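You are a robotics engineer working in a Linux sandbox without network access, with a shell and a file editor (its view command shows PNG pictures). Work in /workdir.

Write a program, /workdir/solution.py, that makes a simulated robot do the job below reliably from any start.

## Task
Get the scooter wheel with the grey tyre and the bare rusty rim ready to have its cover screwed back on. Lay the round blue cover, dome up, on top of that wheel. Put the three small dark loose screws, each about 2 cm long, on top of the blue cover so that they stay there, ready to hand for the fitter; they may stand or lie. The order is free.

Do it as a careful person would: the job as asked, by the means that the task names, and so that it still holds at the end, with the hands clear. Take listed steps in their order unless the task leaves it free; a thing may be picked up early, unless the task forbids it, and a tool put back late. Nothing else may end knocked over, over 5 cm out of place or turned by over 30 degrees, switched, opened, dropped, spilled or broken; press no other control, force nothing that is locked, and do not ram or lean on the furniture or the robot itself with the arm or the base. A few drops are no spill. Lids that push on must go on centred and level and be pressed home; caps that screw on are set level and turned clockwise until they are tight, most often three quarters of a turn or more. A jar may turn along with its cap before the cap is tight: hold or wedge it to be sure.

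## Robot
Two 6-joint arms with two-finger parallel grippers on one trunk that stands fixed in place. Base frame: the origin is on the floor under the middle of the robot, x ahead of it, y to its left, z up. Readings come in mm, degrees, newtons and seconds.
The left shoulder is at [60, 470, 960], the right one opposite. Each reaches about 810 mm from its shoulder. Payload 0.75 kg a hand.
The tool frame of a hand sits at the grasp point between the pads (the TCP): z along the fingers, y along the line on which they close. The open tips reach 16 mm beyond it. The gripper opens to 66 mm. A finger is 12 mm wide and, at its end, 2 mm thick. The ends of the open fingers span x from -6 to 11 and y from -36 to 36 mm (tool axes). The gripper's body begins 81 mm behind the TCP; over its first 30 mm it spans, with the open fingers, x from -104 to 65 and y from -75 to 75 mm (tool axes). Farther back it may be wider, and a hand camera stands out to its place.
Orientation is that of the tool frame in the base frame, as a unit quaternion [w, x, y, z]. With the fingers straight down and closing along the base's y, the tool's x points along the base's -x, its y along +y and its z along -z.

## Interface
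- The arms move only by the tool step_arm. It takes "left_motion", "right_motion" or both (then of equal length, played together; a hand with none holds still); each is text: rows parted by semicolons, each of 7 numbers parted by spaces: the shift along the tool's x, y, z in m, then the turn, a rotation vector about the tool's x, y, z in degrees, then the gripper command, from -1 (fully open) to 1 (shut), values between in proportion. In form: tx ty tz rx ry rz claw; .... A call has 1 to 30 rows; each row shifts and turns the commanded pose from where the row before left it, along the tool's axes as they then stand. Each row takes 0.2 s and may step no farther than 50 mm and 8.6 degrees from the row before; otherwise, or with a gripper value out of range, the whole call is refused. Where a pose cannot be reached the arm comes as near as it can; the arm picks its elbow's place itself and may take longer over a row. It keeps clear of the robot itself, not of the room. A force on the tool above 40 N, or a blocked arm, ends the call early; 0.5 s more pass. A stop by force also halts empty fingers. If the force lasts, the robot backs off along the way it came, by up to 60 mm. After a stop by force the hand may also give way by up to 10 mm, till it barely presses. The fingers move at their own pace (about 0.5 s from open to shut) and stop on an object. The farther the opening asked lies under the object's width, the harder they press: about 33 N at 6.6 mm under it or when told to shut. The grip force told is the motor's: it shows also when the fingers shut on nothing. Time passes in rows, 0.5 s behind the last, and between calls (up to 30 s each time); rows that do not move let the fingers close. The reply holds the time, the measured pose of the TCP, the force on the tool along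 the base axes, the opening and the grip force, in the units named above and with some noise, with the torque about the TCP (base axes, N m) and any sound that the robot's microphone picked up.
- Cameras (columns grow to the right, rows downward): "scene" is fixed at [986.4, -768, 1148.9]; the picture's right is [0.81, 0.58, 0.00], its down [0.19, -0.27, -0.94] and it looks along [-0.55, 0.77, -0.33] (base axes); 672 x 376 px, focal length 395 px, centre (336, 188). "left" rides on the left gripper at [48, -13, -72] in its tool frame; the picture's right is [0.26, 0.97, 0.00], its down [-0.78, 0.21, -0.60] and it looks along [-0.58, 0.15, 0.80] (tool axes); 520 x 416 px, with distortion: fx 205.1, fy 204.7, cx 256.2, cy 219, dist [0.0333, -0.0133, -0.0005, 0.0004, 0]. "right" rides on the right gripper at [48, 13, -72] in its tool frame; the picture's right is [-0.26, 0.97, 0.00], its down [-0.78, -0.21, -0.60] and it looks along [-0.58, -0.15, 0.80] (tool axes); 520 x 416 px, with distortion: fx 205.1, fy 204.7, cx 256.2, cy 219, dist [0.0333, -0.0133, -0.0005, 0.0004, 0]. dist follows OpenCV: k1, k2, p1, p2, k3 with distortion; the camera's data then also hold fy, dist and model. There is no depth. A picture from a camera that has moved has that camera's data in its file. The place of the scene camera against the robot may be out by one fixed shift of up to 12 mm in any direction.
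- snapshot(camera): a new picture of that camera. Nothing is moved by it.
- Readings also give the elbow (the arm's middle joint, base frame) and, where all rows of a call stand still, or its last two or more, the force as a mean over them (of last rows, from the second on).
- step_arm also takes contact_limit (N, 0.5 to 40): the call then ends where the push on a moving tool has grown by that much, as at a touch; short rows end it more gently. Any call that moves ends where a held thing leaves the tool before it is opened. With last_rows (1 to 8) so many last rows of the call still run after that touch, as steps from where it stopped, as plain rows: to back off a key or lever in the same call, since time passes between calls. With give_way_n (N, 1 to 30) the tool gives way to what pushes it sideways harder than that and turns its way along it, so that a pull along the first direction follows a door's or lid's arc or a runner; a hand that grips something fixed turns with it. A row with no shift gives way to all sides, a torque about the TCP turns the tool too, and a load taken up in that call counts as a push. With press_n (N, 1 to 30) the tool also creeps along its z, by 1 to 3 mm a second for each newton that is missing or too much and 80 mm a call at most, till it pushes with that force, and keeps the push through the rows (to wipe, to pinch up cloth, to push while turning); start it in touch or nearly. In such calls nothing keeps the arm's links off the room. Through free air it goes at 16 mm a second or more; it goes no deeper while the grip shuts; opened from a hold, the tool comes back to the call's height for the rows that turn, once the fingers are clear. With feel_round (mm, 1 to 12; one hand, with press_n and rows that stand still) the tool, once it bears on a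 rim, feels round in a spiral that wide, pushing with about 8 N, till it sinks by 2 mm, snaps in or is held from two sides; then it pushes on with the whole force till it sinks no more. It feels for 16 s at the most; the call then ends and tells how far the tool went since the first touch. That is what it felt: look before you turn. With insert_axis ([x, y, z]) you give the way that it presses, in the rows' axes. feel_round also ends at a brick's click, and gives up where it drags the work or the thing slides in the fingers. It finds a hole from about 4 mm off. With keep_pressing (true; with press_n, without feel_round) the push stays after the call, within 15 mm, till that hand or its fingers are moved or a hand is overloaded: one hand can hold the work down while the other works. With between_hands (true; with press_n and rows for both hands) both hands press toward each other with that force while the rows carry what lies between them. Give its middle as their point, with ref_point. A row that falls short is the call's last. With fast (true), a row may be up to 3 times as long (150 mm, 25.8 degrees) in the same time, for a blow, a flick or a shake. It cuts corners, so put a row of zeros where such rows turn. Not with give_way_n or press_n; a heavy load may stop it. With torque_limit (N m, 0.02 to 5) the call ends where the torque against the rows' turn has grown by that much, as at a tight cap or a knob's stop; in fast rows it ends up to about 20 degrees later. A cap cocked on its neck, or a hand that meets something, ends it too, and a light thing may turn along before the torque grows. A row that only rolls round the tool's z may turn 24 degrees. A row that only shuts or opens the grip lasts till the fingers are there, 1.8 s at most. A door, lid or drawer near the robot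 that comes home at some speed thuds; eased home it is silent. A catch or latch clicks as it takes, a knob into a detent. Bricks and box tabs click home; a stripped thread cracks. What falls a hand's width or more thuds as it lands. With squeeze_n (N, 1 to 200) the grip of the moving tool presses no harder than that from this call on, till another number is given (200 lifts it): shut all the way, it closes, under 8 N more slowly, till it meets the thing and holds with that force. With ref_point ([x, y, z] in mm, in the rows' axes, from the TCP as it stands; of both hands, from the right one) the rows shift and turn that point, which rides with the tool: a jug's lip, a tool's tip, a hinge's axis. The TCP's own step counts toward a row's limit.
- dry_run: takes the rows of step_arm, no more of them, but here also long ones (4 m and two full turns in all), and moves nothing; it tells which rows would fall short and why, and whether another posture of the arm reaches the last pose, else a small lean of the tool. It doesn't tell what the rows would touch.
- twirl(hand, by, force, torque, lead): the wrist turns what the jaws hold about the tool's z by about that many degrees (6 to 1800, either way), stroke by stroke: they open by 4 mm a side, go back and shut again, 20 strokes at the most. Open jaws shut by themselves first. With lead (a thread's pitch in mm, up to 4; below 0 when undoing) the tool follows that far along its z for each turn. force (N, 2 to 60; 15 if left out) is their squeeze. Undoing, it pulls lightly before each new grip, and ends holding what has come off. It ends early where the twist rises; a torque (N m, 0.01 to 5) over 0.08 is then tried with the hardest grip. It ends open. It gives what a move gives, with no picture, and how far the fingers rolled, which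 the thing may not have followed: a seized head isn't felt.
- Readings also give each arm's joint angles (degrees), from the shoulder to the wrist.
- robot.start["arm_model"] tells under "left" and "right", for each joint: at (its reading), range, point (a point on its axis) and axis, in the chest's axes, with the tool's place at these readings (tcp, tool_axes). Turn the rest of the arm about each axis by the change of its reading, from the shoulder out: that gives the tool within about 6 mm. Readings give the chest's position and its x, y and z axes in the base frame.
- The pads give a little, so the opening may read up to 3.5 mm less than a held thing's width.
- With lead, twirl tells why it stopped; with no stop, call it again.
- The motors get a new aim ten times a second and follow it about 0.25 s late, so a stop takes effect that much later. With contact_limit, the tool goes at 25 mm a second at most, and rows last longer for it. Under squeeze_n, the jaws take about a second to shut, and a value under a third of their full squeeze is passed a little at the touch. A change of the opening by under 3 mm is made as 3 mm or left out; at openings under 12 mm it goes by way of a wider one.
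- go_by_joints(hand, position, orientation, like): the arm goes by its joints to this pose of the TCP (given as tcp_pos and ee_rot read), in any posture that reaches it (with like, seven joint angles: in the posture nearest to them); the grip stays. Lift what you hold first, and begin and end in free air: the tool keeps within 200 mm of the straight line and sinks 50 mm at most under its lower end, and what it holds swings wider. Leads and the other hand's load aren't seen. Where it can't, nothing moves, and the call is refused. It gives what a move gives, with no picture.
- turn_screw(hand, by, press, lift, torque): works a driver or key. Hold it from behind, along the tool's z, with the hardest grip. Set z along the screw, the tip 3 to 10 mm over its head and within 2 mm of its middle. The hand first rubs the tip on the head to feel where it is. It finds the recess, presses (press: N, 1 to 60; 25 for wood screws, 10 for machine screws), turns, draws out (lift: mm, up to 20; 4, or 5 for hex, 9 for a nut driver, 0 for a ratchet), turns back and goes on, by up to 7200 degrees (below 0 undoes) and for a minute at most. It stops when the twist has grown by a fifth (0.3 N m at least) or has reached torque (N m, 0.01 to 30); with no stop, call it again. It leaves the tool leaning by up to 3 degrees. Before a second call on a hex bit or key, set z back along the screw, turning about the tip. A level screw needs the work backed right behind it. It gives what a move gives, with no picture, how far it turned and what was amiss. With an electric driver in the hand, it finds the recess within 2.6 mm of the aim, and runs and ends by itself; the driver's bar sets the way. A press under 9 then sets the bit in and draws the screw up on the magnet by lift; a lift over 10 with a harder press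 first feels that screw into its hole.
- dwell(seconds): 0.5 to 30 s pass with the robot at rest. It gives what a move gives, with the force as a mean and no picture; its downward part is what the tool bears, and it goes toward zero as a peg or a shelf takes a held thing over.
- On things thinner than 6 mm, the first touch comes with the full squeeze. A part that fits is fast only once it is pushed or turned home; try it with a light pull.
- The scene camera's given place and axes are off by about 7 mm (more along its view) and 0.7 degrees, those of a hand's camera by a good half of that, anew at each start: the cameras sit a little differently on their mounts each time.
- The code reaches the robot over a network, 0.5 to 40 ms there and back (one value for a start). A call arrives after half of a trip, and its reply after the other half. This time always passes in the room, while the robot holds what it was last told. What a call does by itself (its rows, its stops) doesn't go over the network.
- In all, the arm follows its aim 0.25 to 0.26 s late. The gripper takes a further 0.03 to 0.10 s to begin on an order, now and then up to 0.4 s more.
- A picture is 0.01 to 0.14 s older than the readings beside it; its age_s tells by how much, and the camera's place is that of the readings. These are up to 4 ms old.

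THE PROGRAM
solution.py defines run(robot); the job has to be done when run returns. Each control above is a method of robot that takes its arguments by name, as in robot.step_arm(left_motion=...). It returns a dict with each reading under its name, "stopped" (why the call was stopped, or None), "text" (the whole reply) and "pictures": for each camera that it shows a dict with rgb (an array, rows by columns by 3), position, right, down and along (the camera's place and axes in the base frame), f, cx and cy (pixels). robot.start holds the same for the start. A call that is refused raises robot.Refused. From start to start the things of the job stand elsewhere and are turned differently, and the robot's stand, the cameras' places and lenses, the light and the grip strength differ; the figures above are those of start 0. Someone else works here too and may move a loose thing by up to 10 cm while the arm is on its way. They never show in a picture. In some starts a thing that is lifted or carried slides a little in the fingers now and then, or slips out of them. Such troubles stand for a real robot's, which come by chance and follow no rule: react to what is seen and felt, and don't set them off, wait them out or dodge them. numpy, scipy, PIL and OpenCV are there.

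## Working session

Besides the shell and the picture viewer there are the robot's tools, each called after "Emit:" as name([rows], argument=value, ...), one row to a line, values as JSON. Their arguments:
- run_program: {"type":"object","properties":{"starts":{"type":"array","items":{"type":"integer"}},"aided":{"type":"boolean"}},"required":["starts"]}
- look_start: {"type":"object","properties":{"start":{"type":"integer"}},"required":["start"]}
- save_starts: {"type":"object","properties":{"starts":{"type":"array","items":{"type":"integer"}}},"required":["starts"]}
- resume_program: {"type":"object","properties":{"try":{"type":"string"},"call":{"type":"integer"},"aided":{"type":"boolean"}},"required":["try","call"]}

Start 0 reads:
time: 0.0
left_tcp_pos: [368.6, 664.1, 1066.7]
left_ee_rot: [-0.015, 0.0, 1.0, -0.01]
left_contact_force: [0.4, 0.0, -0.4]
left_moment: [0.04, -0.01, 0.02]
left_finger_gap: 65.9
left_grip_force: 0.0
left_joint angles: [-32.2, 2.4, 0.0, 85.9, 0.0, 93.8, -32.2]
left_elbow: [121.1, 507.9, 1257.1]
right_tcp_pos: [300.6, -187.7, 1100.5]
right_ee_rot: [-0.003, 0.0, 1.0, -0.005]
right_contact_force: [0.6, 0.1, 0.2]
right_moment: [-0.03, 0.03, 0.03]
right_finger_gap: 65.9
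right_grip_force: 0.1
right_joint angles: [49.6, 3.2, 0.0, 78.4, 0.0, 99.1, 49.5]
right_elbow: [108.8, -412.2, 1256.0]
chest position: [-0.0, -0.1, 960.0]
chest axes: [[1.0, -0.0002, 0.0], [0.0002, 1.0, 0.0], [0.0, 0.0, 1.0]]
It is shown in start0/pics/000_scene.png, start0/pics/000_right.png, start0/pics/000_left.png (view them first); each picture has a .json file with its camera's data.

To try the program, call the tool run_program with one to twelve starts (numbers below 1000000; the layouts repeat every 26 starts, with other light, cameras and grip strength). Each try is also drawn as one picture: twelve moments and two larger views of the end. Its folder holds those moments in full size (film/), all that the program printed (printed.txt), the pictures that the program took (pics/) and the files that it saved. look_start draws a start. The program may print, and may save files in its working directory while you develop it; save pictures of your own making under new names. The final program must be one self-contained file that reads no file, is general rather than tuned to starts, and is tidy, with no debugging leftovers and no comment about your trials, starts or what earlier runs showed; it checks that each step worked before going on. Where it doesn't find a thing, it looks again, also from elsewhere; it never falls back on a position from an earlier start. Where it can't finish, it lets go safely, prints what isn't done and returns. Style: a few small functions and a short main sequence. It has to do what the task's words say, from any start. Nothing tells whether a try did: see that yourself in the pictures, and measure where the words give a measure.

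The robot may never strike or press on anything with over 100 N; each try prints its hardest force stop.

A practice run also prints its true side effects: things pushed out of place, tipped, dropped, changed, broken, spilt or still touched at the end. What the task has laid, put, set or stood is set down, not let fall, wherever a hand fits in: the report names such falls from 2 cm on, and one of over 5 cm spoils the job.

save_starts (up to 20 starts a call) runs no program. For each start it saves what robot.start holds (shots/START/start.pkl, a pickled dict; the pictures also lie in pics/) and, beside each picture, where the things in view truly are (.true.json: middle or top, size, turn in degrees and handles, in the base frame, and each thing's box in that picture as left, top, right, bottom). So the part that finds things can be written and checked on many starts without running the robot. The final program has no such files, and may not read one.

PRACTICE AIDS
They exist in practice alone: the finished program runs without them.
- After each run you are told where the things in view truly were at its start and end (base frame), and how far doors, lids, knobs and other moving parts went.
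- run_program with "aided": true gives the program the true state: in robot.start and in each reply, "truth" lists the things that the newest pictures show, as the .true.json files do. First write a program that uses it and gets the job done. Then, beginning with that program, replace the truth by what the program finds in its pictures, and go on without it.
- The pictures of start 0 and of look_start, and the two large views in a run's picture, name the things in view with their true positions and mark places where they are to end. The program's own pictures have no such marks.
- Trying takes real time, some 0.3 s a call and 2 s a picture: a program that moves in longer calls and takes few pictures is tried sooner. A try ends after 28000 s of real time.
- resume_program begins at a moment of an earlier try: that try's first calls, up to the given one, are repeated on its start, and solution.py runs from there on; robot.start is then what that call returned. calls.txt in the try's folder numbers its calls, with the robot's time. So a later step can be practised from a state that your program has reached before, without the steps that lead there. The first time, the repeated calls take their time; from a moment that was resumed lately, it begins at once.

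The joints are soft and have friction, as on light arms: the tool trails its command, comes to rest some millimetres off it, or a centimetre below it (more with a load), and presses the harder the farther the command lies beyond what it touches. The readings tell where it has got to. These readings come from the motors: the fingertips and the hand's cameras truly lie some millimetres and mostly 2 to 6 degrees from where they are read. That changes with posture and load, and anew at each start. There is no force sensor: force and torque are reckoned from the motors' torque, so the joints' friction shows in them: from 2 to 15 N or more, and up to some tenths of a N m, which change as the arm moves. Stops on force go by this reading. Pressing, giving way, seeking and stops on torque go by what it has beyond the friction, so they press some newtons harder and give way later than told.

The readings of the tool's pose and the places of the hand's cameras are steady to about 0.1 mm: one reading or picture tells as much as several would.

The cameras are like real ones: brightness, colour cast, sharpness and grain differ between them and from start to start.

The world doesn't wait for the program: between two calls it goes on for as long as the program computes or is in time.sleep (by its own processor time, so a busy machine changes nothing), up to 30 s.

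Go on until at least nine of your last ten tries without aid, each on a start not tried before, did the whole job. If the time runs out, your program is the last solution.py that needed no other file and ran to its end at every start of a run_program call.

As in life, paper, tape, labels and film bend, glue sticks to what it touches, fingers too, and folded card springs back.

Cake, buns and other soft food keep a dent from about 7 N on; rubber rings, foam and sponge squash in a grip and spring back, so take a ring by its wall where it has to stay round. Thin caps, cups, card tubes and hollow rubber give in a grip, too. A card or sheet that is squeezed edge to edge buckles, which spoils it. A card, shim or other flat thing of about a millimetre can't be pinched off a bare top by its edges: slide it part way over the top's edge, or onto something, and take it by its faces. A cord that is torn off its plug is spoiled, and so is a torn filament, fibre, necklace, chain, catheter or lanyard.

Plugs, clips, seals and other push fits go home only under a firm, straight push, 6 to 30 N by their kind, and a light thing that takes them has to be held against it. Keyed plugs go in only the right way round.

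```bash
cd /workdir; ls -laR . | head -50; cat start0/pics/*.json; nproc; python3 -c "import cv2, scipy, numpy; print(cv2.__version__, scipy.__version__, numpy.__version__)"
```

```text
.:
total 16
drwxr-xr-x  4 agent agent 4096 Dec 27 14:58 .
drwxr-xr-x 22 root  root  4096 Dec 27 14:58 ..
drwxr-xr-x  2 agent agent 4096 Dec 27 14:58 pics
drwxr-xr-x  3 agent agent 4096 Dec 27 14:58 start0

./pics:
total 8
drwxr-xr-x 2 agent agent 4096 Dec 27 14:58 .
drwxr-xr-x 4 agent agent 4096 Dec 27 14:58 ..

./start0:
total 12
drwxr-xr-x 3 agent agent 4096 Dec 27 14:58 .
drwxr-xr-x 4 agent agent 4096 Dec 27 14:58 ..
drwxr-xr-x 2 agent agent 4096 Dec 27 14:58 pics

./start0/pics:
total 932
drwxr-xr-x 2 agent agent   4096 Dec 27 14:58 .
drwxr-xr-x 3 agent agent   4096 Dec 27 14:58 ..
-rw-r--r-- 1 agent agent    275 Jan  1  1970 000_left.json
-rw-r--r-- 1 agent agent 258857 Jan  1  1970 000_left.png
-rw-r--r-- 1 agent agent    278 Jan  1  1970 000_right.json
-rw-r--r-- 1 agent agent 299946 Jan  1  1970 000_right.png
-rw-r--r-- 1 agent agent    195 Jan  1  1970 000_scene.json
-rw-r--r-- 1 agent agent 366973 Jan  1  1970 000_scene.png
{"position": [322.5, 653.1, 1140.9], "right": [-0.2564, 0.9665, -0.0112], "down": [0.793, 0.2169, 0.5693], "along": [0.5527, 0.1371, -0.8221], "f": 205.1, "cx": 256.2, "cy": 219.0, "fy": 204.7, "dist": [0.0333, -0.0133, -0.0005, 0.0004, 0], "model": "radial", "age_s": 0.103}{"position": [253.3, -175.1, 1173.9], "right": [0.2554, 0.9668, -0.0088], "down": [0.7795, -0.2005, 0.5935], "along": [0.5719, -0.1584, -0.8048], "f": 205.1, "cx": 256.2, "cy": 219.0, "fy": 204.7, "dist": [0.0333, -0.0133, -0.0005, 0.0004, 0], "model": "radial", "age_s": 0.098}{"position": [986.4, -768.0, 1148.9], "right": [0.8138, 0.5812, 0.0], "down": [0.1942, -0.2719, -0.9425], "along":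 [-0.5478, 0.767, -0.3341], "f": 395.3, "cx": 336.0, "cy": 188.0, "age_s": 0.087}2
4.12.0 1.16.1 2.3.5
```

View /workdir/start0/pics/000_scene.png

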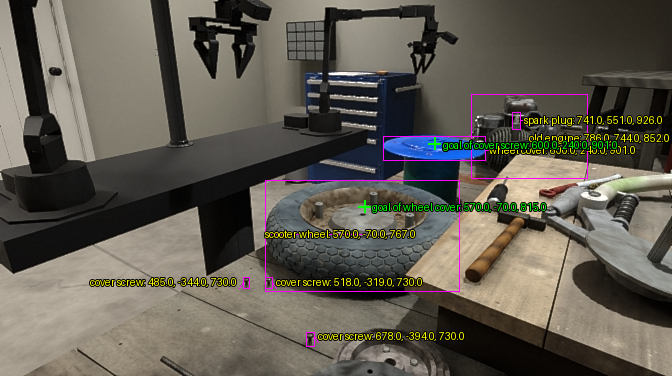

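View /workdir/start0/pics/000_right.png

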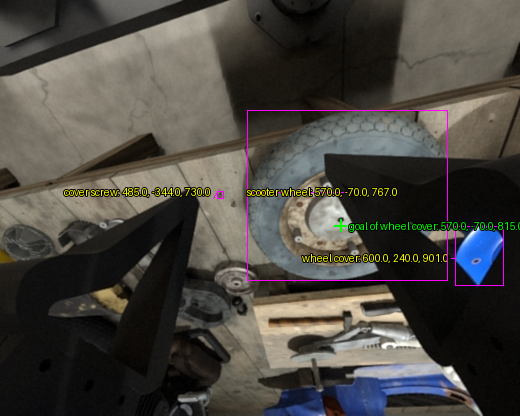

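View /workdir/start0/pics/000_left.png

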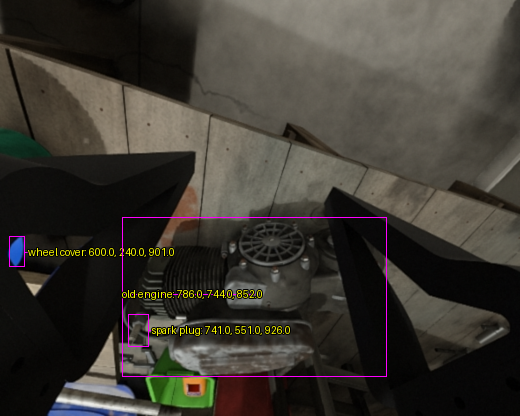

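Emit:
save_starts(starts=[0,1,2,3,4,5,6,7,8,9,10,11,12,13,14,15,16,17,18,19])

```text
shots/0: start.pkl, pics/000_scene.true.json, pics/000_right.true.json, pics/000_left.true.json
shots/1: start.pkl, pics/000_scene.true.json, pics/000_right.true.json, pics/000_left.true.json
shots/2: start.pkl, pics/000_scene.true.json, pics/000_right.true.json, pics/000_left.true.json
shots/3: start.pkl, pics/000_scene.true.json, pics/000_right.true.json, pics/000_left.true.json
shots/4: start.pkl, pics/000_scene.true.json, pics/000_right.true.json, pics/000_left.true.json
shots/5: start.pkl, pics/000_scene.true.json, pics/000_right.true.json, pics/000_left.true.json
shots/6: start.pkl, pics/000_scene.true.json, pics/000_right.true.json, pics/000_left.true.json
shots/7: start.pkl, pics/000_scene.true.json, pics/000_right.true.json, pics/000_left.true.json
shots/8: start.pkl, pics/000_scene.true.json, pics/000_right.true.json, pics/000_left.true.json
shots/9: start.pkl, pics/000_scene.true.json, pics/000_right.true.json, pics/000_left.true.json
shots/10: start.pkl, pics/000_scene.true.json, pics/000_right.true.json, pics/000_left.true.json
shots/11: start.pkl, pics/000_scene.true.json, pics/000_right.true.json, pics/000_left.true.json
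shots/12: start.pkl, pics/000_scene.true.json, pics/000_right.true.json, pics/000_left.true.json
shots/13: start.pkl, pics/000_scene.true.json, pics/000_right.true.json, pics/000_left.true.json
shots/14: start.pkl, pics/000_scene.true.json, pics/000_right.true.json, pics/000_left.true.json
shots/15: start.pkl, pics/000_scene.true.json, pics/000_right.true.json, pics/000_left.true.json
shots/16: start.pkl, pics/000_scene.true.json, pics/000_right.true.json, pics/000_left.true.json
shots/17: start.pkl, pics/000_scene.true.json, pics/000_right.true.json, pics/000_left.true.json
shots/18: start.pkl, pics/000_scene.true.json, pics/000_right.true.json, pics/000_left.true.json
shots/19: start.pkl, pics/000_scene.true.json, pics/000_right.true.json, pics/000_left.true.json
```

Emit:
save_starts(starts=[20,21,22,23,24,25,26,27,28,29,30,31,32,33,34,35,36,37,38,39])

```text
shots/20: start.pkl, pics/000_scene.true.json, pics/000_right.true.json, pics/000_left.true.json
shots/21: start.pkl, pics/000_scene.true.json, pics/000_right.true.json, pics/000_left.true.json
shots/22: start.pkl, pics/000_scene.true.json, pics/000_right.true.json, pics/000_left.true.json
shots/23: start.pkl, pics/000_scene.true.json, pics/000_right.true.json, pics/000_left.true.json
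shots/24: start.pkl, pics/000_scene.true.json, pics/000_right.true.json, pics/000_left.true.json
shots/25: start.pkl, pics/000_scene.true.json, pics/000_right.true.json, pics/000_left.true.json
shots/26: start.pkl, pics/000_scene.true.json, pics/000_right.true.json, pics/000_left.true.json
shots/27: start.pkl, pics/000_scene.true.json, pics/000_right.true.json, pics/000_left.true.json
shots/28: start.pkl, pics/000_scene.true.json, pics/000_right.true.json, pics/000_left.true.json
shots/29: start.pkl, pics/000_scene.true.json, pics/000_right.true.json, pics/000_left.true.json
shots/30: start.pkl, pics/000_scene.true.json, pics/000_right.true.json, pics/000_left.true.json
shots/31: start.pkl, pics/000_scene.true.json, pics/000_right.true.json, pics/000_left.true.json
shots/32: start.pkl, pics/000_scene.true.json, pics/000_right.true.json, pics/000_left.true.json
shots/33: start.pkl, pics/000_scene.true.json, pics/000_right.true.json, pics/000_left.true.json
shots/34: start.pkl, pics/000_scene.true.json, pics/000_right.true.json, pics/000_left.true.json
shots/35: start.pkl, pics/000_scene.true.json, pics/000_right.true.json, pics/000_left.true.json
shots/36: start.pkl, pics/000_scene.true.json, pics/000_right.true.json, pics/000_left.true.json
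shots/37: start.pkl, pics/000_scene.true.json, pics/000_right.true.json, pics/000_left.true.json
shots/38: start.pkl, pics/000_scene.true.json, pics/000_right.true.json, pics/000_left.true.json
shots/39: start.pkl, pics/000_scene.true.json, pics/000_right.true.json, pics/000_left.true.json
```

```bash
cd /workdir; ls -R shots/0; cat shots/0/pics/*.true.json; python3 -c "
import pickle,numpy as np
d=pickle.load(open('shots/0/start.pkl','rb'))
for k,v in d.items():
    if k=='pictures':
        for c,p in v.items(): print(c,{a:(b.shape if a=='rgb' else b) for a,b in p.items()})
    else: print(k,':',v)
"
```

```text
shots/0:
pics
start.pkl

shots/0/pics:
000_left.json
000_left.png
000_left.true.json
000_right.json
000_right.png
000_right.true.json
000_scene.json
000_scene.png
000_scene.true.json
{"time_s": 0.0, "things": [{"name": "wheel cover", "centre": [600.0, 240.0, 901.0], "size": [267.0, 267.0, 20.0], "yaw": -90.0, "tilt": 0, "foot_top_z": [891.0, 911.0], "box": [9, 236, 24, 266]}, {"name": "scooter wheel", "centre": [570.0, -70.0, 767.0], "size": [434.0, 434.0, 94.0], "yaw": -90.0, "tilt": 0, "foot_top_z": [720.0, 814.0]}, {"name": "cover screw", "centre": [518.0, -319.0, 730.0], "size": [12.0, 12.0, 20.0], "yaw": 62.0, "tilt": 0, "foot_top_z": [720.0, 740.0]}, {"name": "cover screw", "centre": [485.0, -344.0, 730.0], "size": [12.0, 12.0, 20.0], "yaw": 30.0, "tilt": 0, "foot_top_z": [720.0, 740.0]}, {"name": "cover screw", "centre": [678.0, -394.0, 730.0], "size": [12.0, 12.0, 20.0], "yaw": -140.0, "tilt": 0, "foot_top_z": [720.0, 740.0]}, {"name": "old engine", "centre": [786.0, 744.0, 852.0], "size": [566.0, 553.0, 263.0], "yaw": -90.0, "tilt": 0, "foot_top_z": [720.0, 984.0], "box": [122, 217, 386, 376]}, {"name": "spark plug", "centre": [741.0, 551.0, 926.0],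 "size": [24.0, 21.0, 64.0], "yaw": -90.0, "tilt": 0, "foot_top_z": [894.0, 957.0], "box": [128, 314, 148, 346]}]}{"time_s": 0.0, "things": [{"name": "wheel cover", "centre": [600.0, 240.0, 901.0], "size": [267.0, 267.0, 20.0], "yaw": -90.0, "tilt": 0, "foot_top_z": [891.0, 911.0], "box": [455, 226, 503, 285]}, {"name": "scooter wheel", "centre": [570.0, -70.0, 767.0], "size": [434.0, 434.0, 94.0], "yaw": -90.0, "tilt": 0, "foot_top_z": [720.0, 814.0], "box": [247, 110, 447, 280]}, {"name": "cover screw", "centre": [518.0, -319.0, 730.0], "size": [12.0, 12.0, 20.0], "yaw": 62.0, "tilt": 0, "foot_top_z": [720.0, 740.0]}, {"name": "cover screw", "centre": [485.0, -344.0, 730.0], "size": [12.0, 12.0, 20.0], "yaw": 30.0, "tilt": 0, "foot_top_z": [720.0, 740.0], "box": [217, 191, 223, 198]}, {"name": "cover screw", "centre": [678.0, -394.0, 730.0], "size": [12.0, 12.0, 20.0], "yaw": -140.0, "tilt": 0, "foot_top_z": [720.0, 740.0]}, {"name": "old engine", "centre": [786.0, 744.0, 852.0], "size": [566.0, 553.0, 263.0], "yaw": -90.0, "tilt": 0, "foot_top_z": [720.0, 984.0]}, {"name": "spark plug", "centre": [741.0, 551.0, 926.0], "size": [24.0, 21.0, 64.0], "yaw": -90.0, "tilt": 0, "foot_top_z": [894.0, 957.0]}]}{"time_s": 0.0, "things": [{"name": "wheel cover", "centre": [600.0, 240.0, 901.0], "size": [267.0, 267.0, 20.0], "yaw": -90.0, "tilt": 0, "foot_top_z": [891.0, 911.0], "box": [383, 136, 485, 160]}, {"name": "scooter wheel", "centre": [570.0, -70.0, 767.0], "size": [434.0, 434.0, 94.0], "yaw": -90.0, "tilt": 0, "foot_top_z": [720.0, 814.0], "box": [265, 180, 459, 291]}, {"name": "cover screw", "centre": [518.0, -319.0, 730.0], "size": [12.0, 12.0, 20.0], "yaw": 62.0, "tilt": 0, "foot_top_z": [720.0, 740.0], "box": [265, 277, 272, 288]}, {"name": "cover screw", "centre":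 [485.0, -344.0, 730.0], "size": [12.0, 12.0, 20.0], "yaw": 30.0, "tilt": 0, "foot_top_z": [720.0, 740.0], "box": [243, 277, 249, 288]}, {"name": "cover screw", "centre": [678.0, -394.0, 730.0], "size": [12.0, 12.0, 20.0], "yaw": -140.0, "tilt": 0, "foot_top_z": [720.0, 740.0], "box": [306, 332, 314, 346]}, {"name": "old engine", "centre": [786.0, 744.0, 852.0], "size": [566.0, 553.0, 263.0], "yaw": -90.0, "tilt": 0, "foot_top_z": [720.0, 984.0], "box": [471, 94, 587, 178]}, {"name": "spark plug", "centre": [741.0, 551.0, 926.0], "size": [24.0, 21.0, 64.0], "yaw": -90.0, "tilt": 0, "foot_top_z": [894.0, 957.0], "box": [512, 112, 520, 129]}]}stopped : None
text : time: 0.0
left_tcp_pos: [368.6, 664.1, 1066.7]
left_ee_rot: [-0.015, 0.0, 1.0, -0.01]
left_contact_force: [0.4, 0.0, -0.4]
left_moment: [0.04, -0.01, 0.02]
left_finger_gap: 65.9
left_grip_force: 0.0
left_joint angles: [-32.2, 2.4, 0.0, 85.9, 0.0, 93.8, -32.2]
left_elbow: [121.1, 507.9, 1257.1]
right_tcp_pos: [300.6, -187.7, 1100.5]
right_ee_rot: [-0.003, 0.0, 1.0, -0.005]
right_contact_force: [0.6, 0.1, 0.2]
right_moment: [-0.03, 0.03, 0.03]
right_finger_gap: 65.9
right_grip_force: 0.1
right_joint angles: [49.6, 3.2, 0.0, 78.4, 0.0, 99.1, 49.5]
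right_elbow: [108.8, -412.2, 1256.0]
chest position: [-0.0, -0.1, 960.0]
chest axes: [[1.0, -0.0002, 0.0], [0.0002, 1.0, 0.0], [0.0, 0.0, 1.0]]
time : 0.0
left_tcp_pos : [368.6, 664.1, 1066.7]
left_ee_rot : [-0.015, 0.0, 1.0, -0.01]
left_contact_force : [0.4, 0.0, -0.4]
left_moment : [0.04, -0.01, 0.02]
left_finger_gap : 65.9
left_grip_force : 0.0
left_joint angles : [-32.2, 2.4, 0.0, 85.9, 0.0, 93.8, -32.2]
left_elbow : [121.1, 507.9, 1257.1]
right_tcp_pos : [300.6, -187.7, 1100.5]
right_ee_rot : [-0.003, 0.0, 1.0, -0.005]
right_contact_force : [0.6, 0.1, 0.2]
right_moment : [-0.03, 0.03, 0.03]
right_finger_gap : 65.9
right_grip_force : 0.1
right_joint angles : [49.6, 3.2, 0.0, 78.4, 0.0, 99.1, 49.5]
right_elbow : [108.8, -412.2, 1256.0]
chest position : [-0.0, -0.1, 960.0]
chest axes : [[1.0, -0.0002, 0.0], [0.0002, 1.0, 0.0], [0.0, 0.0, 1.0]]
scene {'position': array([ 986.4, -768. , 1148.9]), 'right': array([0.8138, 0.5812, 0.    ]), 'down': array([ 0.1942, -0.2719, -0.9425]), 'along': array([-0.5478,  0.767 , -0.3341]), 'f': 395.3, 'cx': 336.0, 'cy': 188.0, 'age_s': 0.087, 'rgb': (376, 672, 3)}
right {'position': array([ 253.3, -175.1, 1173.9]), 'right': array([ 0.2554,  0.9668, -0.0088]), 'down': array([ 0.7795, -0.2005,  0.5935]), 'along': array([ 0.5719, -0.1584, -0.8048]), 'f': 205.1, 'cx': 256.2, 'cy': 219.0, 'fy': 204.7, 'dist': array([ 0.0333, -0.0133, -0.0005,  0.0004,  0.    ]), 'model': 'radial', 'age_s': 0.098, 'rgb': (416, 520, 3)}
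left {'position': array([ 322.5,  653.1, 1140.9]), 'right': array([-0.2564,  0.9665, -0.0112]), 'down': array([0.793 , 0.2169, 0.5693]), 'along': array([ 0.5527,  0.1371, -0.8221]), 'f': 205.1, 'cx': 256.2, 'cy': 219.0, 'fy': 204.7, 'dist': array([ 0.0333, -0.0133, -0.0005,  0.0004,  0.    ]), 'model': 'radial', 'age_s': 0.103, 'rgb': (416, 520, 3)}
arm_model : {'left': {'at': [-32.17, 2.38, 0.0, 85.88, 0.0, 93.82, -32.2], 'range': [[-175.0, 175.0], [-104.0, 70.0], [0.0, 0.0], [2.0, 178.0], [-175.0, 175.0], [-105.0, 126.0], [-175.0, 175.0]], 'point': [[60.0, 470.0, -48.1], [60.0, 470.0, 0.0], [60.0, 470.0, 0.0], [120.9, 508.3, 297.3], [290.1, 614.7, 303.3], [374.7, 668.0, 306.3], [371.5, 665.9, 201.7]], 'axis': [[0.0, 0.0, -1.0], [-0.5324, 0.8465, 0.0], [0.0, 0.0, 0.0], [-0.5324, 0.8465, 0.0], [-0.8461, -0.5322, -0.0302], [-0.5324, 0.8465, -0.0001], [0.0307, 0.0194, 0.9993]], 'slides': [False, False, False, False, False, False, False], 'tcp': [368.7, 664.1, 106.7], 'tool_axes': [[-0.9996, 0.0001, 0.03], [-0.0005, 0.9998, -0.0194], [-0.0299, -0.0194, -0.9994]]}, 'right': {'at': [49.57, 3.19, 0.0, 78.36, 0.03, 99.07, 49.48], 'range': [[-175.0, 175.0], [-104.0, 70.0], [0.0, 0.0], [2.0, 178.0], [-175.0, 175.0], [-105.0, 126.0], [-175.0, 175.0]], 'point': [[60.0, -470.0, -48.0], [60.0, -470.0, 0.0], [60.0, -470.0, 0.0], [109.4, -412.0, 296.2], [237.7, -261.5, 325.6], [301.8, -186.2, 340.3], [301.1, -187.0, 235.6]], 'axis': [[0.0, 0.0, 1.0], [-0.7612, 0.6486, 0.0], [0.0, 0.0, 0.0], [-0.7612, 0.6486, 0.0], [0.6415, 0.7529, 0.1469], [-0.7612, 0.6485, 0.0005], [-0.0074, -0.0079, -0.9999]], 'slides': [False, False, False, False, False, False, False], 'tcp': [300.5, -187.7, 140.6], 'tool_axes': [[-1.0, -0.0008, 0.0066], [-0.0009, 1.0, -0.0079], [-0.0066, -0.0079, -0.9999]]}}
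```

```bash
cd /workdir; python3 -c "
import json,pickle,glob
for s in range(40):
    th={}
    for c in ['scene','right','left']:
        t=json.load(open(f'shots/{s}/pics/000_{c}.true.json'))
        if s==0 and c=='scene': print(type(t))
        items=t if isinstance(t,list) else t.get('things',t)
        if c=='scene': print(s, json.dumps(items)[:1500])
" | head -12
```

```text
<class 'dict'>
0 [{"name": "wheel cover", "centre": [600.0, 240.0, 901.0], "size": [267.0, 267.0, 20.0], "yaw": -90.0, "tilt": 0, "foot_top_z": [891.0, 911.0], "box": [383, 136, 485, 160]}, {"name": "scooter wheel", "centre": [570.0, -70.0, 767.0], "size": [434.0, 434.0, 94.0], "yaw": -90.0, "tilt": 0, "foot_top_z": [720.0, 814.0], "box": [265, 180, 459, 291]}, {"name": "cover screw", "centre": [518.0, -319.0, 730.0], "size": [12.0, 12.0, 20.0], "yaw": 62.0, "tilt": 0, "foot_top_z": [720.0, 740.0], "box": [265, 277, 272, 288]}, {"name": "cover screw", "centre": [485.0, -344.0, 730.0], "size": [12.0, 12.0, 20.0], "yaw": 30.0, "tilt": 0, "foot_top_z": [720.0, 740.0], "box": [243, 277, 249, 288]}, {"name": "cover screw", "centre": [678.0, -394.0, 730.0], "size": [12.0, 12.0, 20.0], "yaw": -140.0, "tilt": 0, "foot_top_z": [720.0, 740.0], "box": [306, 332, 314, 346]}, {"name": "old engine", "centre": [786.0, 744.0, 852.0], "size": [566.0, 553.0, 263.0], "yaw": -90.0, "tilt": 0, "foot_top_z": [720.0, 984.0], "box": [471, 94, 587, 178]}, {"name": "spark plug", "centre": [741.0, 551.0, 926.0], "size": [24.0, 21.0, 64.0], "yaw": -90.0, "tilt": 0, "foot_top_z": [894.0, 957.0], "box": [512, 112, 520, 129]}]
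1 [{"name": "wheel cover", "centre": [600.0, 290.0, 901.0], "size": [267.0, 267.0, 20.0], "yaw": -90.0, "tilt": 0, "foot_top_z": [891.0, 911.0], "box": [369, 117, 458, 150]}, {"name": "scooter wheel", "centre": [570.0, -20.0, 767.0], "size": [434.0, 434.0, 94.0], "yaw": -90.0, "tilt": 0, "foot_top_z": [720.0, 814.0], "box": [284, 167, 456, 283]}, {"name": "cover screw", "centre": [584.0, -294.0, 730.0], "size": [12.0, 12.0, 20.0], "yaw": -3.0, "tilt": 0, "foot_top_z": [720.0, 740.0], "box": [326, 299, 332, 308]}, {"name": "cover screw", "centre": [469.0, -266.0, 730.0], "size": [12.0, 12.0, 20.0], "yaw": 34.0, "tilt": 0, "foot_top_z": [720.0, 740.0], "box": [284, 273, 290, 282]}, {"name": "cover screw", "centre": [692.0, -338.0, 730.0], "size": [12.0, 12.0, 20.0], "yaw": -160.0, "tilt": 0, "foot_top_z": [720.0, 740.0], "box": [370, 334, 377, 345]}, {"name": "spark plug", "centre": [741.0, 601.0, 926.0], "size": [24.0, 21.0, 64.0], "yaw": -90.0, "tilt": 0, "foot_top_z": [894.0, 957.0], "box": [469, 90, 476, 105]}, {"name": "old engine", "centre": [786.0, 794.0, 852.0], "size": [566.0, 553.0, 263.0], "yaw": -90.0, "tilt": 0, "foot_top_z": [720.0, 984.0], "box": [424, 66, 509, 149]}]
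2 [{"name": "wheel cover", "centre": [500.0, 240.0, 901.0], "size": [267.0, 267.0, 20.0], "yaw": -90.0, "tilt": 0, "foot_top_z": [891.0, 911.0], "box": [164, 118, 290, 202]}, {"name": "scooter wheel", "centre": [470.0, -70.0, 767.0], "size": [434.0, 434.0, 94.0], "yaw": -90.0, "tilt": 0, "foot_top_z": [720.0, 814.0], "box": [260, 160, 464, 329]}, {"name": "cover screw", "centre": [420.0, -310.0, 730.0], "size": [12.0, 12.0, 20.0], "yaw": -108.0, "tilt": 0, "foot_top_z": [720.0, 740.0], "box": [466, 287, 472, 295]}, {"name": "cover screw", "centre": [345.0, -319.0, 730.0], "size": [12.0, 12.0, 20.0], "yaw": -91.0, "tilt": 0, "foot_top_z": [720.0, 740.0], "box": [466, 319, 472, 328]}, {"name": "cover screw", "centre": [466.0, -419.0, 730.0], "size": [12.0, 12.0, 20.0], "yaw": 93.0, "tilt": 0, "foot_top_z": [720.0, 740.0], "box": [522, 282, 529, 290]}, {"name": "spark plug", "centre": [641.0, 551.0, 926.0], "size": [24.0, 21.0, 64.0], "yaw": -90.0, "tilt": 0, "foot_top_z": [894.0, 957.0], "box": [129, 72, 141, 93]}, {"name": "old engine", "centre": [686.0, 744.0, 852.0], "size": [566.0, 553.0, 263.0], "yaw": -90.0, "tilt": 0, "foot_top_z": [720.0, 984.0], "box": [0, 52, 199, 174]}, {"name": "hammer", "centre": [786.0, -177.0, 861.0], "size": [237.0, 77.0, 22.0], "yaw": -93.0, "tilt": 0, "foot_top_z": [850.0, 872.0], "box": [388, 102, 488, 132]}, {"name": "brake drum", "centre": [712.0, -391.0, 738.0], "size": [152.0, 152.0, 36.0], "yaw": -90.0, "tilt": 0, "foot_top_z": [720.0, 756
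3 [{"name": "wheel cover", "centre": [550.0, 340.0, 901.0], "size": [267.0, 267.0, 20.0], "yaw": -90.0, "tilt": 0, "foot_top_z": [891.0, 911.0], "box": [219, 148, 335, 182]}, {"name": "scooter wheel", "centre": [520.0, 30.0, 767.0], "size": [434.0, 434.0, 94.0], "yaw": -90.0, "tilt": 0, "foot_top_z": [720.0, 814.0], "box": [273, 198, 494, 329]}, {"name": "cover screw", "centre": [464.0, -218.0, 730.0], "size": [12.0, 12.0, 20.0], "yaw": -165.0, "tilt": 0, "foot_top_z": [720.0, 740.0], "box": [487, 319, 494, 332]}, {"name": "cover screw", "centre": [432.0, -213.0, 730.0], "size": [12.0, 12.0, 20.0], "yaw": -40.0, "tilt": 0, "foot_top_z": [720.0, 740.0], "box": [476, 328, 484, 340]}, {"name": "cover screw", "centre": [522.0, -285.0, 730.0], "size": [12.0, 12.0, 20.0], "yaw": 138.0, "tilt": 0, "foot_top_z": [720.0, 740.0], "box": [538, 317, 546, 330]}, {"name": "spark plug", "centre": [691.0, 651.0, 926.0], "size": [24.0, 21.0, 64.0], "yaw": -90.0, "tilt": 0, "foot_top_z": [894.0, 957.0], "box": [229, 111, 237, 128]}, {"name": "old engine", "centre": [736.0, 844.0, 852.0], "size": [566.0, 553.0, 263.0], "yaw": -90.0, "tilt": 0, "foot_top_z": [720.0, 984.0], "box": [86, 96, 259, 186]}]
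4 [{"name": "wheel cover", "centre": [550.0, 290.0, 901.0], "size": [267.0, 267.0, 20.0], "yaw": -90.0, "tilt": 0, "foot_top_z": [891.0, 911.0], "box": [370, 114, 465, 148]}, {"name": "scooter wheel", "centre": [520.0, -20.0, 767.0], "size": [434.0, 434.0, 94.0], "yaw": -90.0, "tilt": 0, "foot_top_z": [720.0, 814.0], "box": [296, 169, 473, 280]}, {"name": "cover screw", "centre": [456.0, -275.0, 730.0], "size": [12.0, 12.0, 20.0], "yaw": 1.0, "tilt": 0, "foot_top_z": [720.0, 740.0], "box": [326, 283, 332, 292]}, {"name": "cover screw", "centre": [379.0, -285.0, 730.0], "size": [12.0, 12.0, 20.0], "yaw": 83.0, "tilt": 0, "foot_top_z": [720.0, 740.0], "box": [290, 279, 296, 288]}, {"name": "cover screw", "centre": [517.0, -392.0, 730.0], "size": [12.0, 12.0, 20.0], "yaw": -34.0, "tilt": 0, "foot_top_z": [720.0, 740.0], "box": [338, 325, 345, 335]}, {"name": "spark plug", "centre": [691.0, 601.0, 926.0], "size": [24.0, 21.0, 64.0], "yaw": -90.0, "tilt": 0, "foot_top_z": [894.0, 957.0], "box": [470, 82, 478, 98]}, {"name": "old engine", "centre": [736.0, 794.0, 852.0], "size": [566.0, 553.0, 263.0], "yaw": -90.0, "tilt": 0, "foot_top_z": [720.0, 984.0], "box": [416, 55, 515, 147]}]
5 [{"name": "wheel cover", "centre": [550.0, 340.0, 901.0], "size": [267.0, 267.0, 20.0], "yaw": -90.0, "tilt": 0, "foot_top_z": [891.0, 911.0], "box": [367, 193, 514, 276]}, {"name": "scooter wheel", "centre": [520.0, 30.0, 767.0], "size": [434.0, 434.0, 94.0], "yaw": -90.0, "tilt": 0, "foot_top_z": [720.0, 814.0], "box": [160, 209, 385, 337]}, {"name": "cover screw", "centre": [474.0, -223.0, 730.0], "size": [12.0, 12.0, 20.0], "yaw": -5.0, "tilt": 0, "foot_top_z": [720.0, 740.0], "box": [149, 280, 156, 290]}, {"name": "cover screw", "centre": [381.0, -235.0, 730.0], "size": [12.0, 12.0, 20.0],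 "yaw": -51.0, "tilt": 0, "foot_top_z": [720.0, 740.0]}, {"name": "cover screw", "centre": [546.0, -300.0, 730.0], "size": [12.0, 12.0, 20.0], "yaw": -104.0, "tilt": 0, "foot_top_z": [720.0, 740.0], "box": [100, 307, 106, 317]}, {"name": "spark plug", "centre": [691.0, 651.0, 926.0], "size": [24.0, 21.0, 64.0], "yaw": -90.0, "tilt": 0, "foot_top_z": [894.0, 957.0], "box": [640, 235, 659, 265]}, {"name": "old engine", "centre": [736.0, 844.0, 852.0], "size": [566.0, 553.0, 263.0], "yaw": -90.0, "tilt": 0, "foot_top_z": [720.0, 984.0], "box": [599, 215, 672, 376]}]
6 [{"name": "wheel cover", "centre": [600.0, 340.0, 901.0], "size": [267.0, 267.0, 20.0], "yaw": -90.0, "tilt": 0, "foot_top_z": [891.0, 911.0], "box": [392, 161, 527, 267]}, {"name": "scooter wheel", "centre": [570.0, 30.0, 767.0], "size": [434.0, 434.0, 94.0], "yaw": -90.0, "tilt": 0, "foot_top_z": [720.0, 814.0], "box": [205, 185, 411, 368]}, {"name": "cover screw", "centre": [575.0, -220.0, 730.0], "size": [12.0, 12.0, 20.0], "yaw": -23.0, "tilt": 0, "foot_top_z": [720.0, 740.0], "box": [191, 305, 197, 313]}, {"name": "cover screw", "centre": [486.0, -211.0, 730.0], "size": [12.0, 12.0, 20.0], "yaw": 69.0, "tilt": 0, "foot_top_z": [720.0, 740.0], "box": [190, 269, 196, 277]}, {"name": "cover screw", "centre": [613.0, -287.0, 730.0], "size": [12.0, 12.0, 20.0], "yaw": 160.0, "tilt": 0, "foot_top_z": [720.0, 740.0], "box": [159, 331, 166, 338]}, {"name": "spark plug", "centre": [741.0, 651.0, 926.0], "size": [24.0, 21.0, 64.0], "yaw": -90.0, "tilt": 0, "foot_top_z": [894.0, 957.0], "box": [633, 206, 652, 227]}, {"name": "old engine", "centre": [786.0, 844.0, 852.0], "size": [566.0, 553.0, 263.0], "yaw": -90.0, "tilt": 0, "foot_top_z": [720.0, 984.0], "box": [590, 137, 672, 366]}]
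7 [{"name": "wheel cover", "centre": [550.0, 340.0, 901.0], "size": [267.0, 267.0, 20.0], "yaw": -90.0, "tilt": 0, "foot_top_z": [891.0, 911.0], "box": [409, 172, 547, 201]}, {"name": "scooter wheel", "centre": [520.0, 30.0, 767.0], "size": [434.0, 434.0, 94.0], "yaw": -90.0, "tilt": 0, "foot_top_z": [720.0, 814.0], "box": [214, 214, 444, 312]}, {"name": "cover screw", "centre": [516.0, -233.0, 730.0], "size": [12.0, 12.0, 20.0], "yaw": 141.0, "tilt": 0, "foot_top_z": [720.0, 740.0], "box": [187, 306, 195, 319]}, {"name": "cover screw", "centre": [442.0, -210.0, 730.0], "size": [12.0, 12.0, 20.0], "yaw": -170.0, "tilt": 0, "foot_top_z": [720.0, 740.0], "box": [191, 287, 198, 299]}, {"name": "cover screw", "centre": [592.0, -287.0, 730.0], "size": [12.0, 12.0, 20.0], "yaw": 142.0, "tilt": 0, "foot_top_z": [720.0, 740.0], "box": [160, 333, 169, 348]}, {"name": "spark plug", "centre": [691.0, 651.0, 926.0], "size": [24.0, 21.0, 64.0], "yaw": -90.0, "tilt": 0, "foot_top_z": [894.0, 957.0], "box": [631, 152, 643, 177]}, {"name": "old engine", "centre": [736.0, 844.0, 852.0], "size": [566.0, 553.0, 263.0], "yaw": -90.0, "tilt": 0, "foot_top_z": [720.0, 984.0], "box": [596, 133, 672, 223]}]
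8 [{"name": "wheel cover", "centre": [550.0, 290.0, 901.0], "size": [267.0, 267.0, 20.0], "yaw": -90.0, "tilt": 0, "foot_top_z": [891.0, 911.0], "box": [395, 162, 516, 192]}, {"name": "scooter wheel", "centre": [520.0, -20.0, 767.0], "size": [434.0, 434.0, 94.0], "yaw": -90.0, "tilt": 0, "foot_top_z": [720.0, 814.0], "box": [225, 202, 437, 309]}, {"name": "cover screw", "centre": [499.0, -310.0, 730.0], "size": [12.0, 12.0, 20.0], "yaw": 95.0, "tilt": 0, "foot_top_z": [720.0, 740.0], "box": [187, 297, 194, 308]}, {"name": "cover screw", "centre": [449.0, -332.0, 730.0], "size": [12.0, 12.0, 20.0], "yaw": -154.0, "tilt": 0, "foot_top_z": [720.0, 740.0], "box": [167, 289, 174, 300]}, {"name": "cover screw", "centre": [639.0, -358.0, 730.0], "size": [12.0, 12.0, 20.0], "yaw": -125.0, "tilt": 0, "foot_top_z": [720.0, 740.0], "box": [182, 346, 191, 360]}, {"name": "spark plug", "centre": [691.0, 601.0, 926.0], "size": [24.0, 21.0, 64.0], "yaw": -90.0, "tilt": 0, "foot_top_z": [894.0, 957.0], "box": [584, 142, 595, 164]}, {"name": "old engine", "centre": [736.0, 794.0, 852.0], "size": [566.0, 553.0, 263.0], "yaw": -90.0, "tilt": 0, "foot_top_z": [720.0, 984.0], "box": [552, 120, 672, 214]}]
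9 [{"name": "wheel cover", "centre": [500.0, 240.0, 901.0], "size": [267.0, 267.0, 20.0], "yaw": -90.0, "tilt": 0, "foot_top_z": [891.0, 911.0], "box": [358, 180, 492, 261]}, {"name": "scooter wheel", "centre": [470.0, -70.0, 767.0], "size": [434.0, 434.0, 94.0], "yaw": -90.0, "tilt": 0, "foot_top_z": [720.0, 814.0], "box": [169, 197, 376, 328]}, {"name": "cover screw", "centre": [490.0, -378.0, 730.0], "size": [12.0, 12.0, 20.0], "yaw": -66.0, "tilt": 0, "foot_top_z": [720.0, 740.0], "box": [123, 294, 129, 303]}, {"name": "cover screw", "centre": [407.0, -314.0, 730.0], "size": [12.0, 12.0, 20.0], "yaw": 104.0, "tilt": 0, "foot_top_z": [720.0, 740.0], "box": [160, 264, 166, 273]}, {"name": "cover screw", "centre": [521.0, -410.0, 730.0], "size": [12.0, 12.0, 20.0], "yaw": 11.0, "tilt": 0, "foot_top_z": [720.0, 740.0], "box": [103, 307, 110, 316]}, {"name": "spark plug", "centre": [641.0, 551.0, 926.0], "size": [24.0, 21.0, 64.0], "yaw": -90.0, "tilt": 0, "foot_top_z": [894.0, 957.0], "box": [601, 219, 618, 244]}, {"name": "old engine", "centre": [686.0, 744.0, 852.0], "size": [566.0, 553.0, 263.0], "yaw": -90.0, "tilt": 0, "foot_top_z": [720.0, 984.0], "box": [565, 184, 672, 376]}]
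10 [{"name": "wheel cover", "centre": [550.0, 340.0, 901.0], "size": [267.0, 267.0, 20.0], "yaw": -90.0, "tilt": 0, "foot_top_z": [891.0, 911.0], "box": [396, 160, 531, 251]}, {"name": "scooter wheel", "centre": [550.0, 28.0, 767.0], "size": [434.0, 434.0, 94.0], "yaw": -179.0, "tilt": 0, "foot_top_z": [720.0, 814.0], "box": [208, 200, 425, 368]}, {"name": "cover screw", "centre": [482.0, -218.0, 730.0], "size": [12.0, 12.0, 20.0], "yaw": -174.0, "tilt": 0, "foot_top_z": [720.0, 740.0], "box": [190, 294, 196, 303]}, {"name": "cover screw", "centre": [430.0, -220.0, 730.0], "size": [12.0, 12.0, 20.0], "yaw": -90.0, "tilt": 0, "foot_top_z": [720.0, 740.0], "box": [185, 275, 191, 284]}, {"name": "cover screw", "centre": [553.0, -302.0, 730.0], "size": [12.0, 12.0, 20.0], "yaw": 107.0, "tilt": 0, "foot_top_z": [720.0, 740.0], "box": [149, 335, 156, 344]}, {"name": "spark plug", "centre": [691.0, 651.0, 926.0], "size": [24.0, 21.0, 64.0], "yaw": -90.0, "tilt": 0, "foot_top_z": [894.0, 957.0], "box": [634, 185, 652, 208]}, {"name": "old engine", "centre": [736.0, 844.0, 852.0], "size": [566.0, 553.0, 263.0], "yaw": -90.0, "tilt": 0, "foot_top_z": [720.0, 984.0], "box": [591, 136, 672, 311]}]Traceback (most recent call last):
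  File "<string>", line 9, in <module>
    if c=='scene': print(s, json.dumps(items)[:1500])
                   ~~~~~^^^^^^^^^^^^^^^^^^^^^^^^^^^^^
BrokenPipeError: [Errno 32] Broken pipe
```

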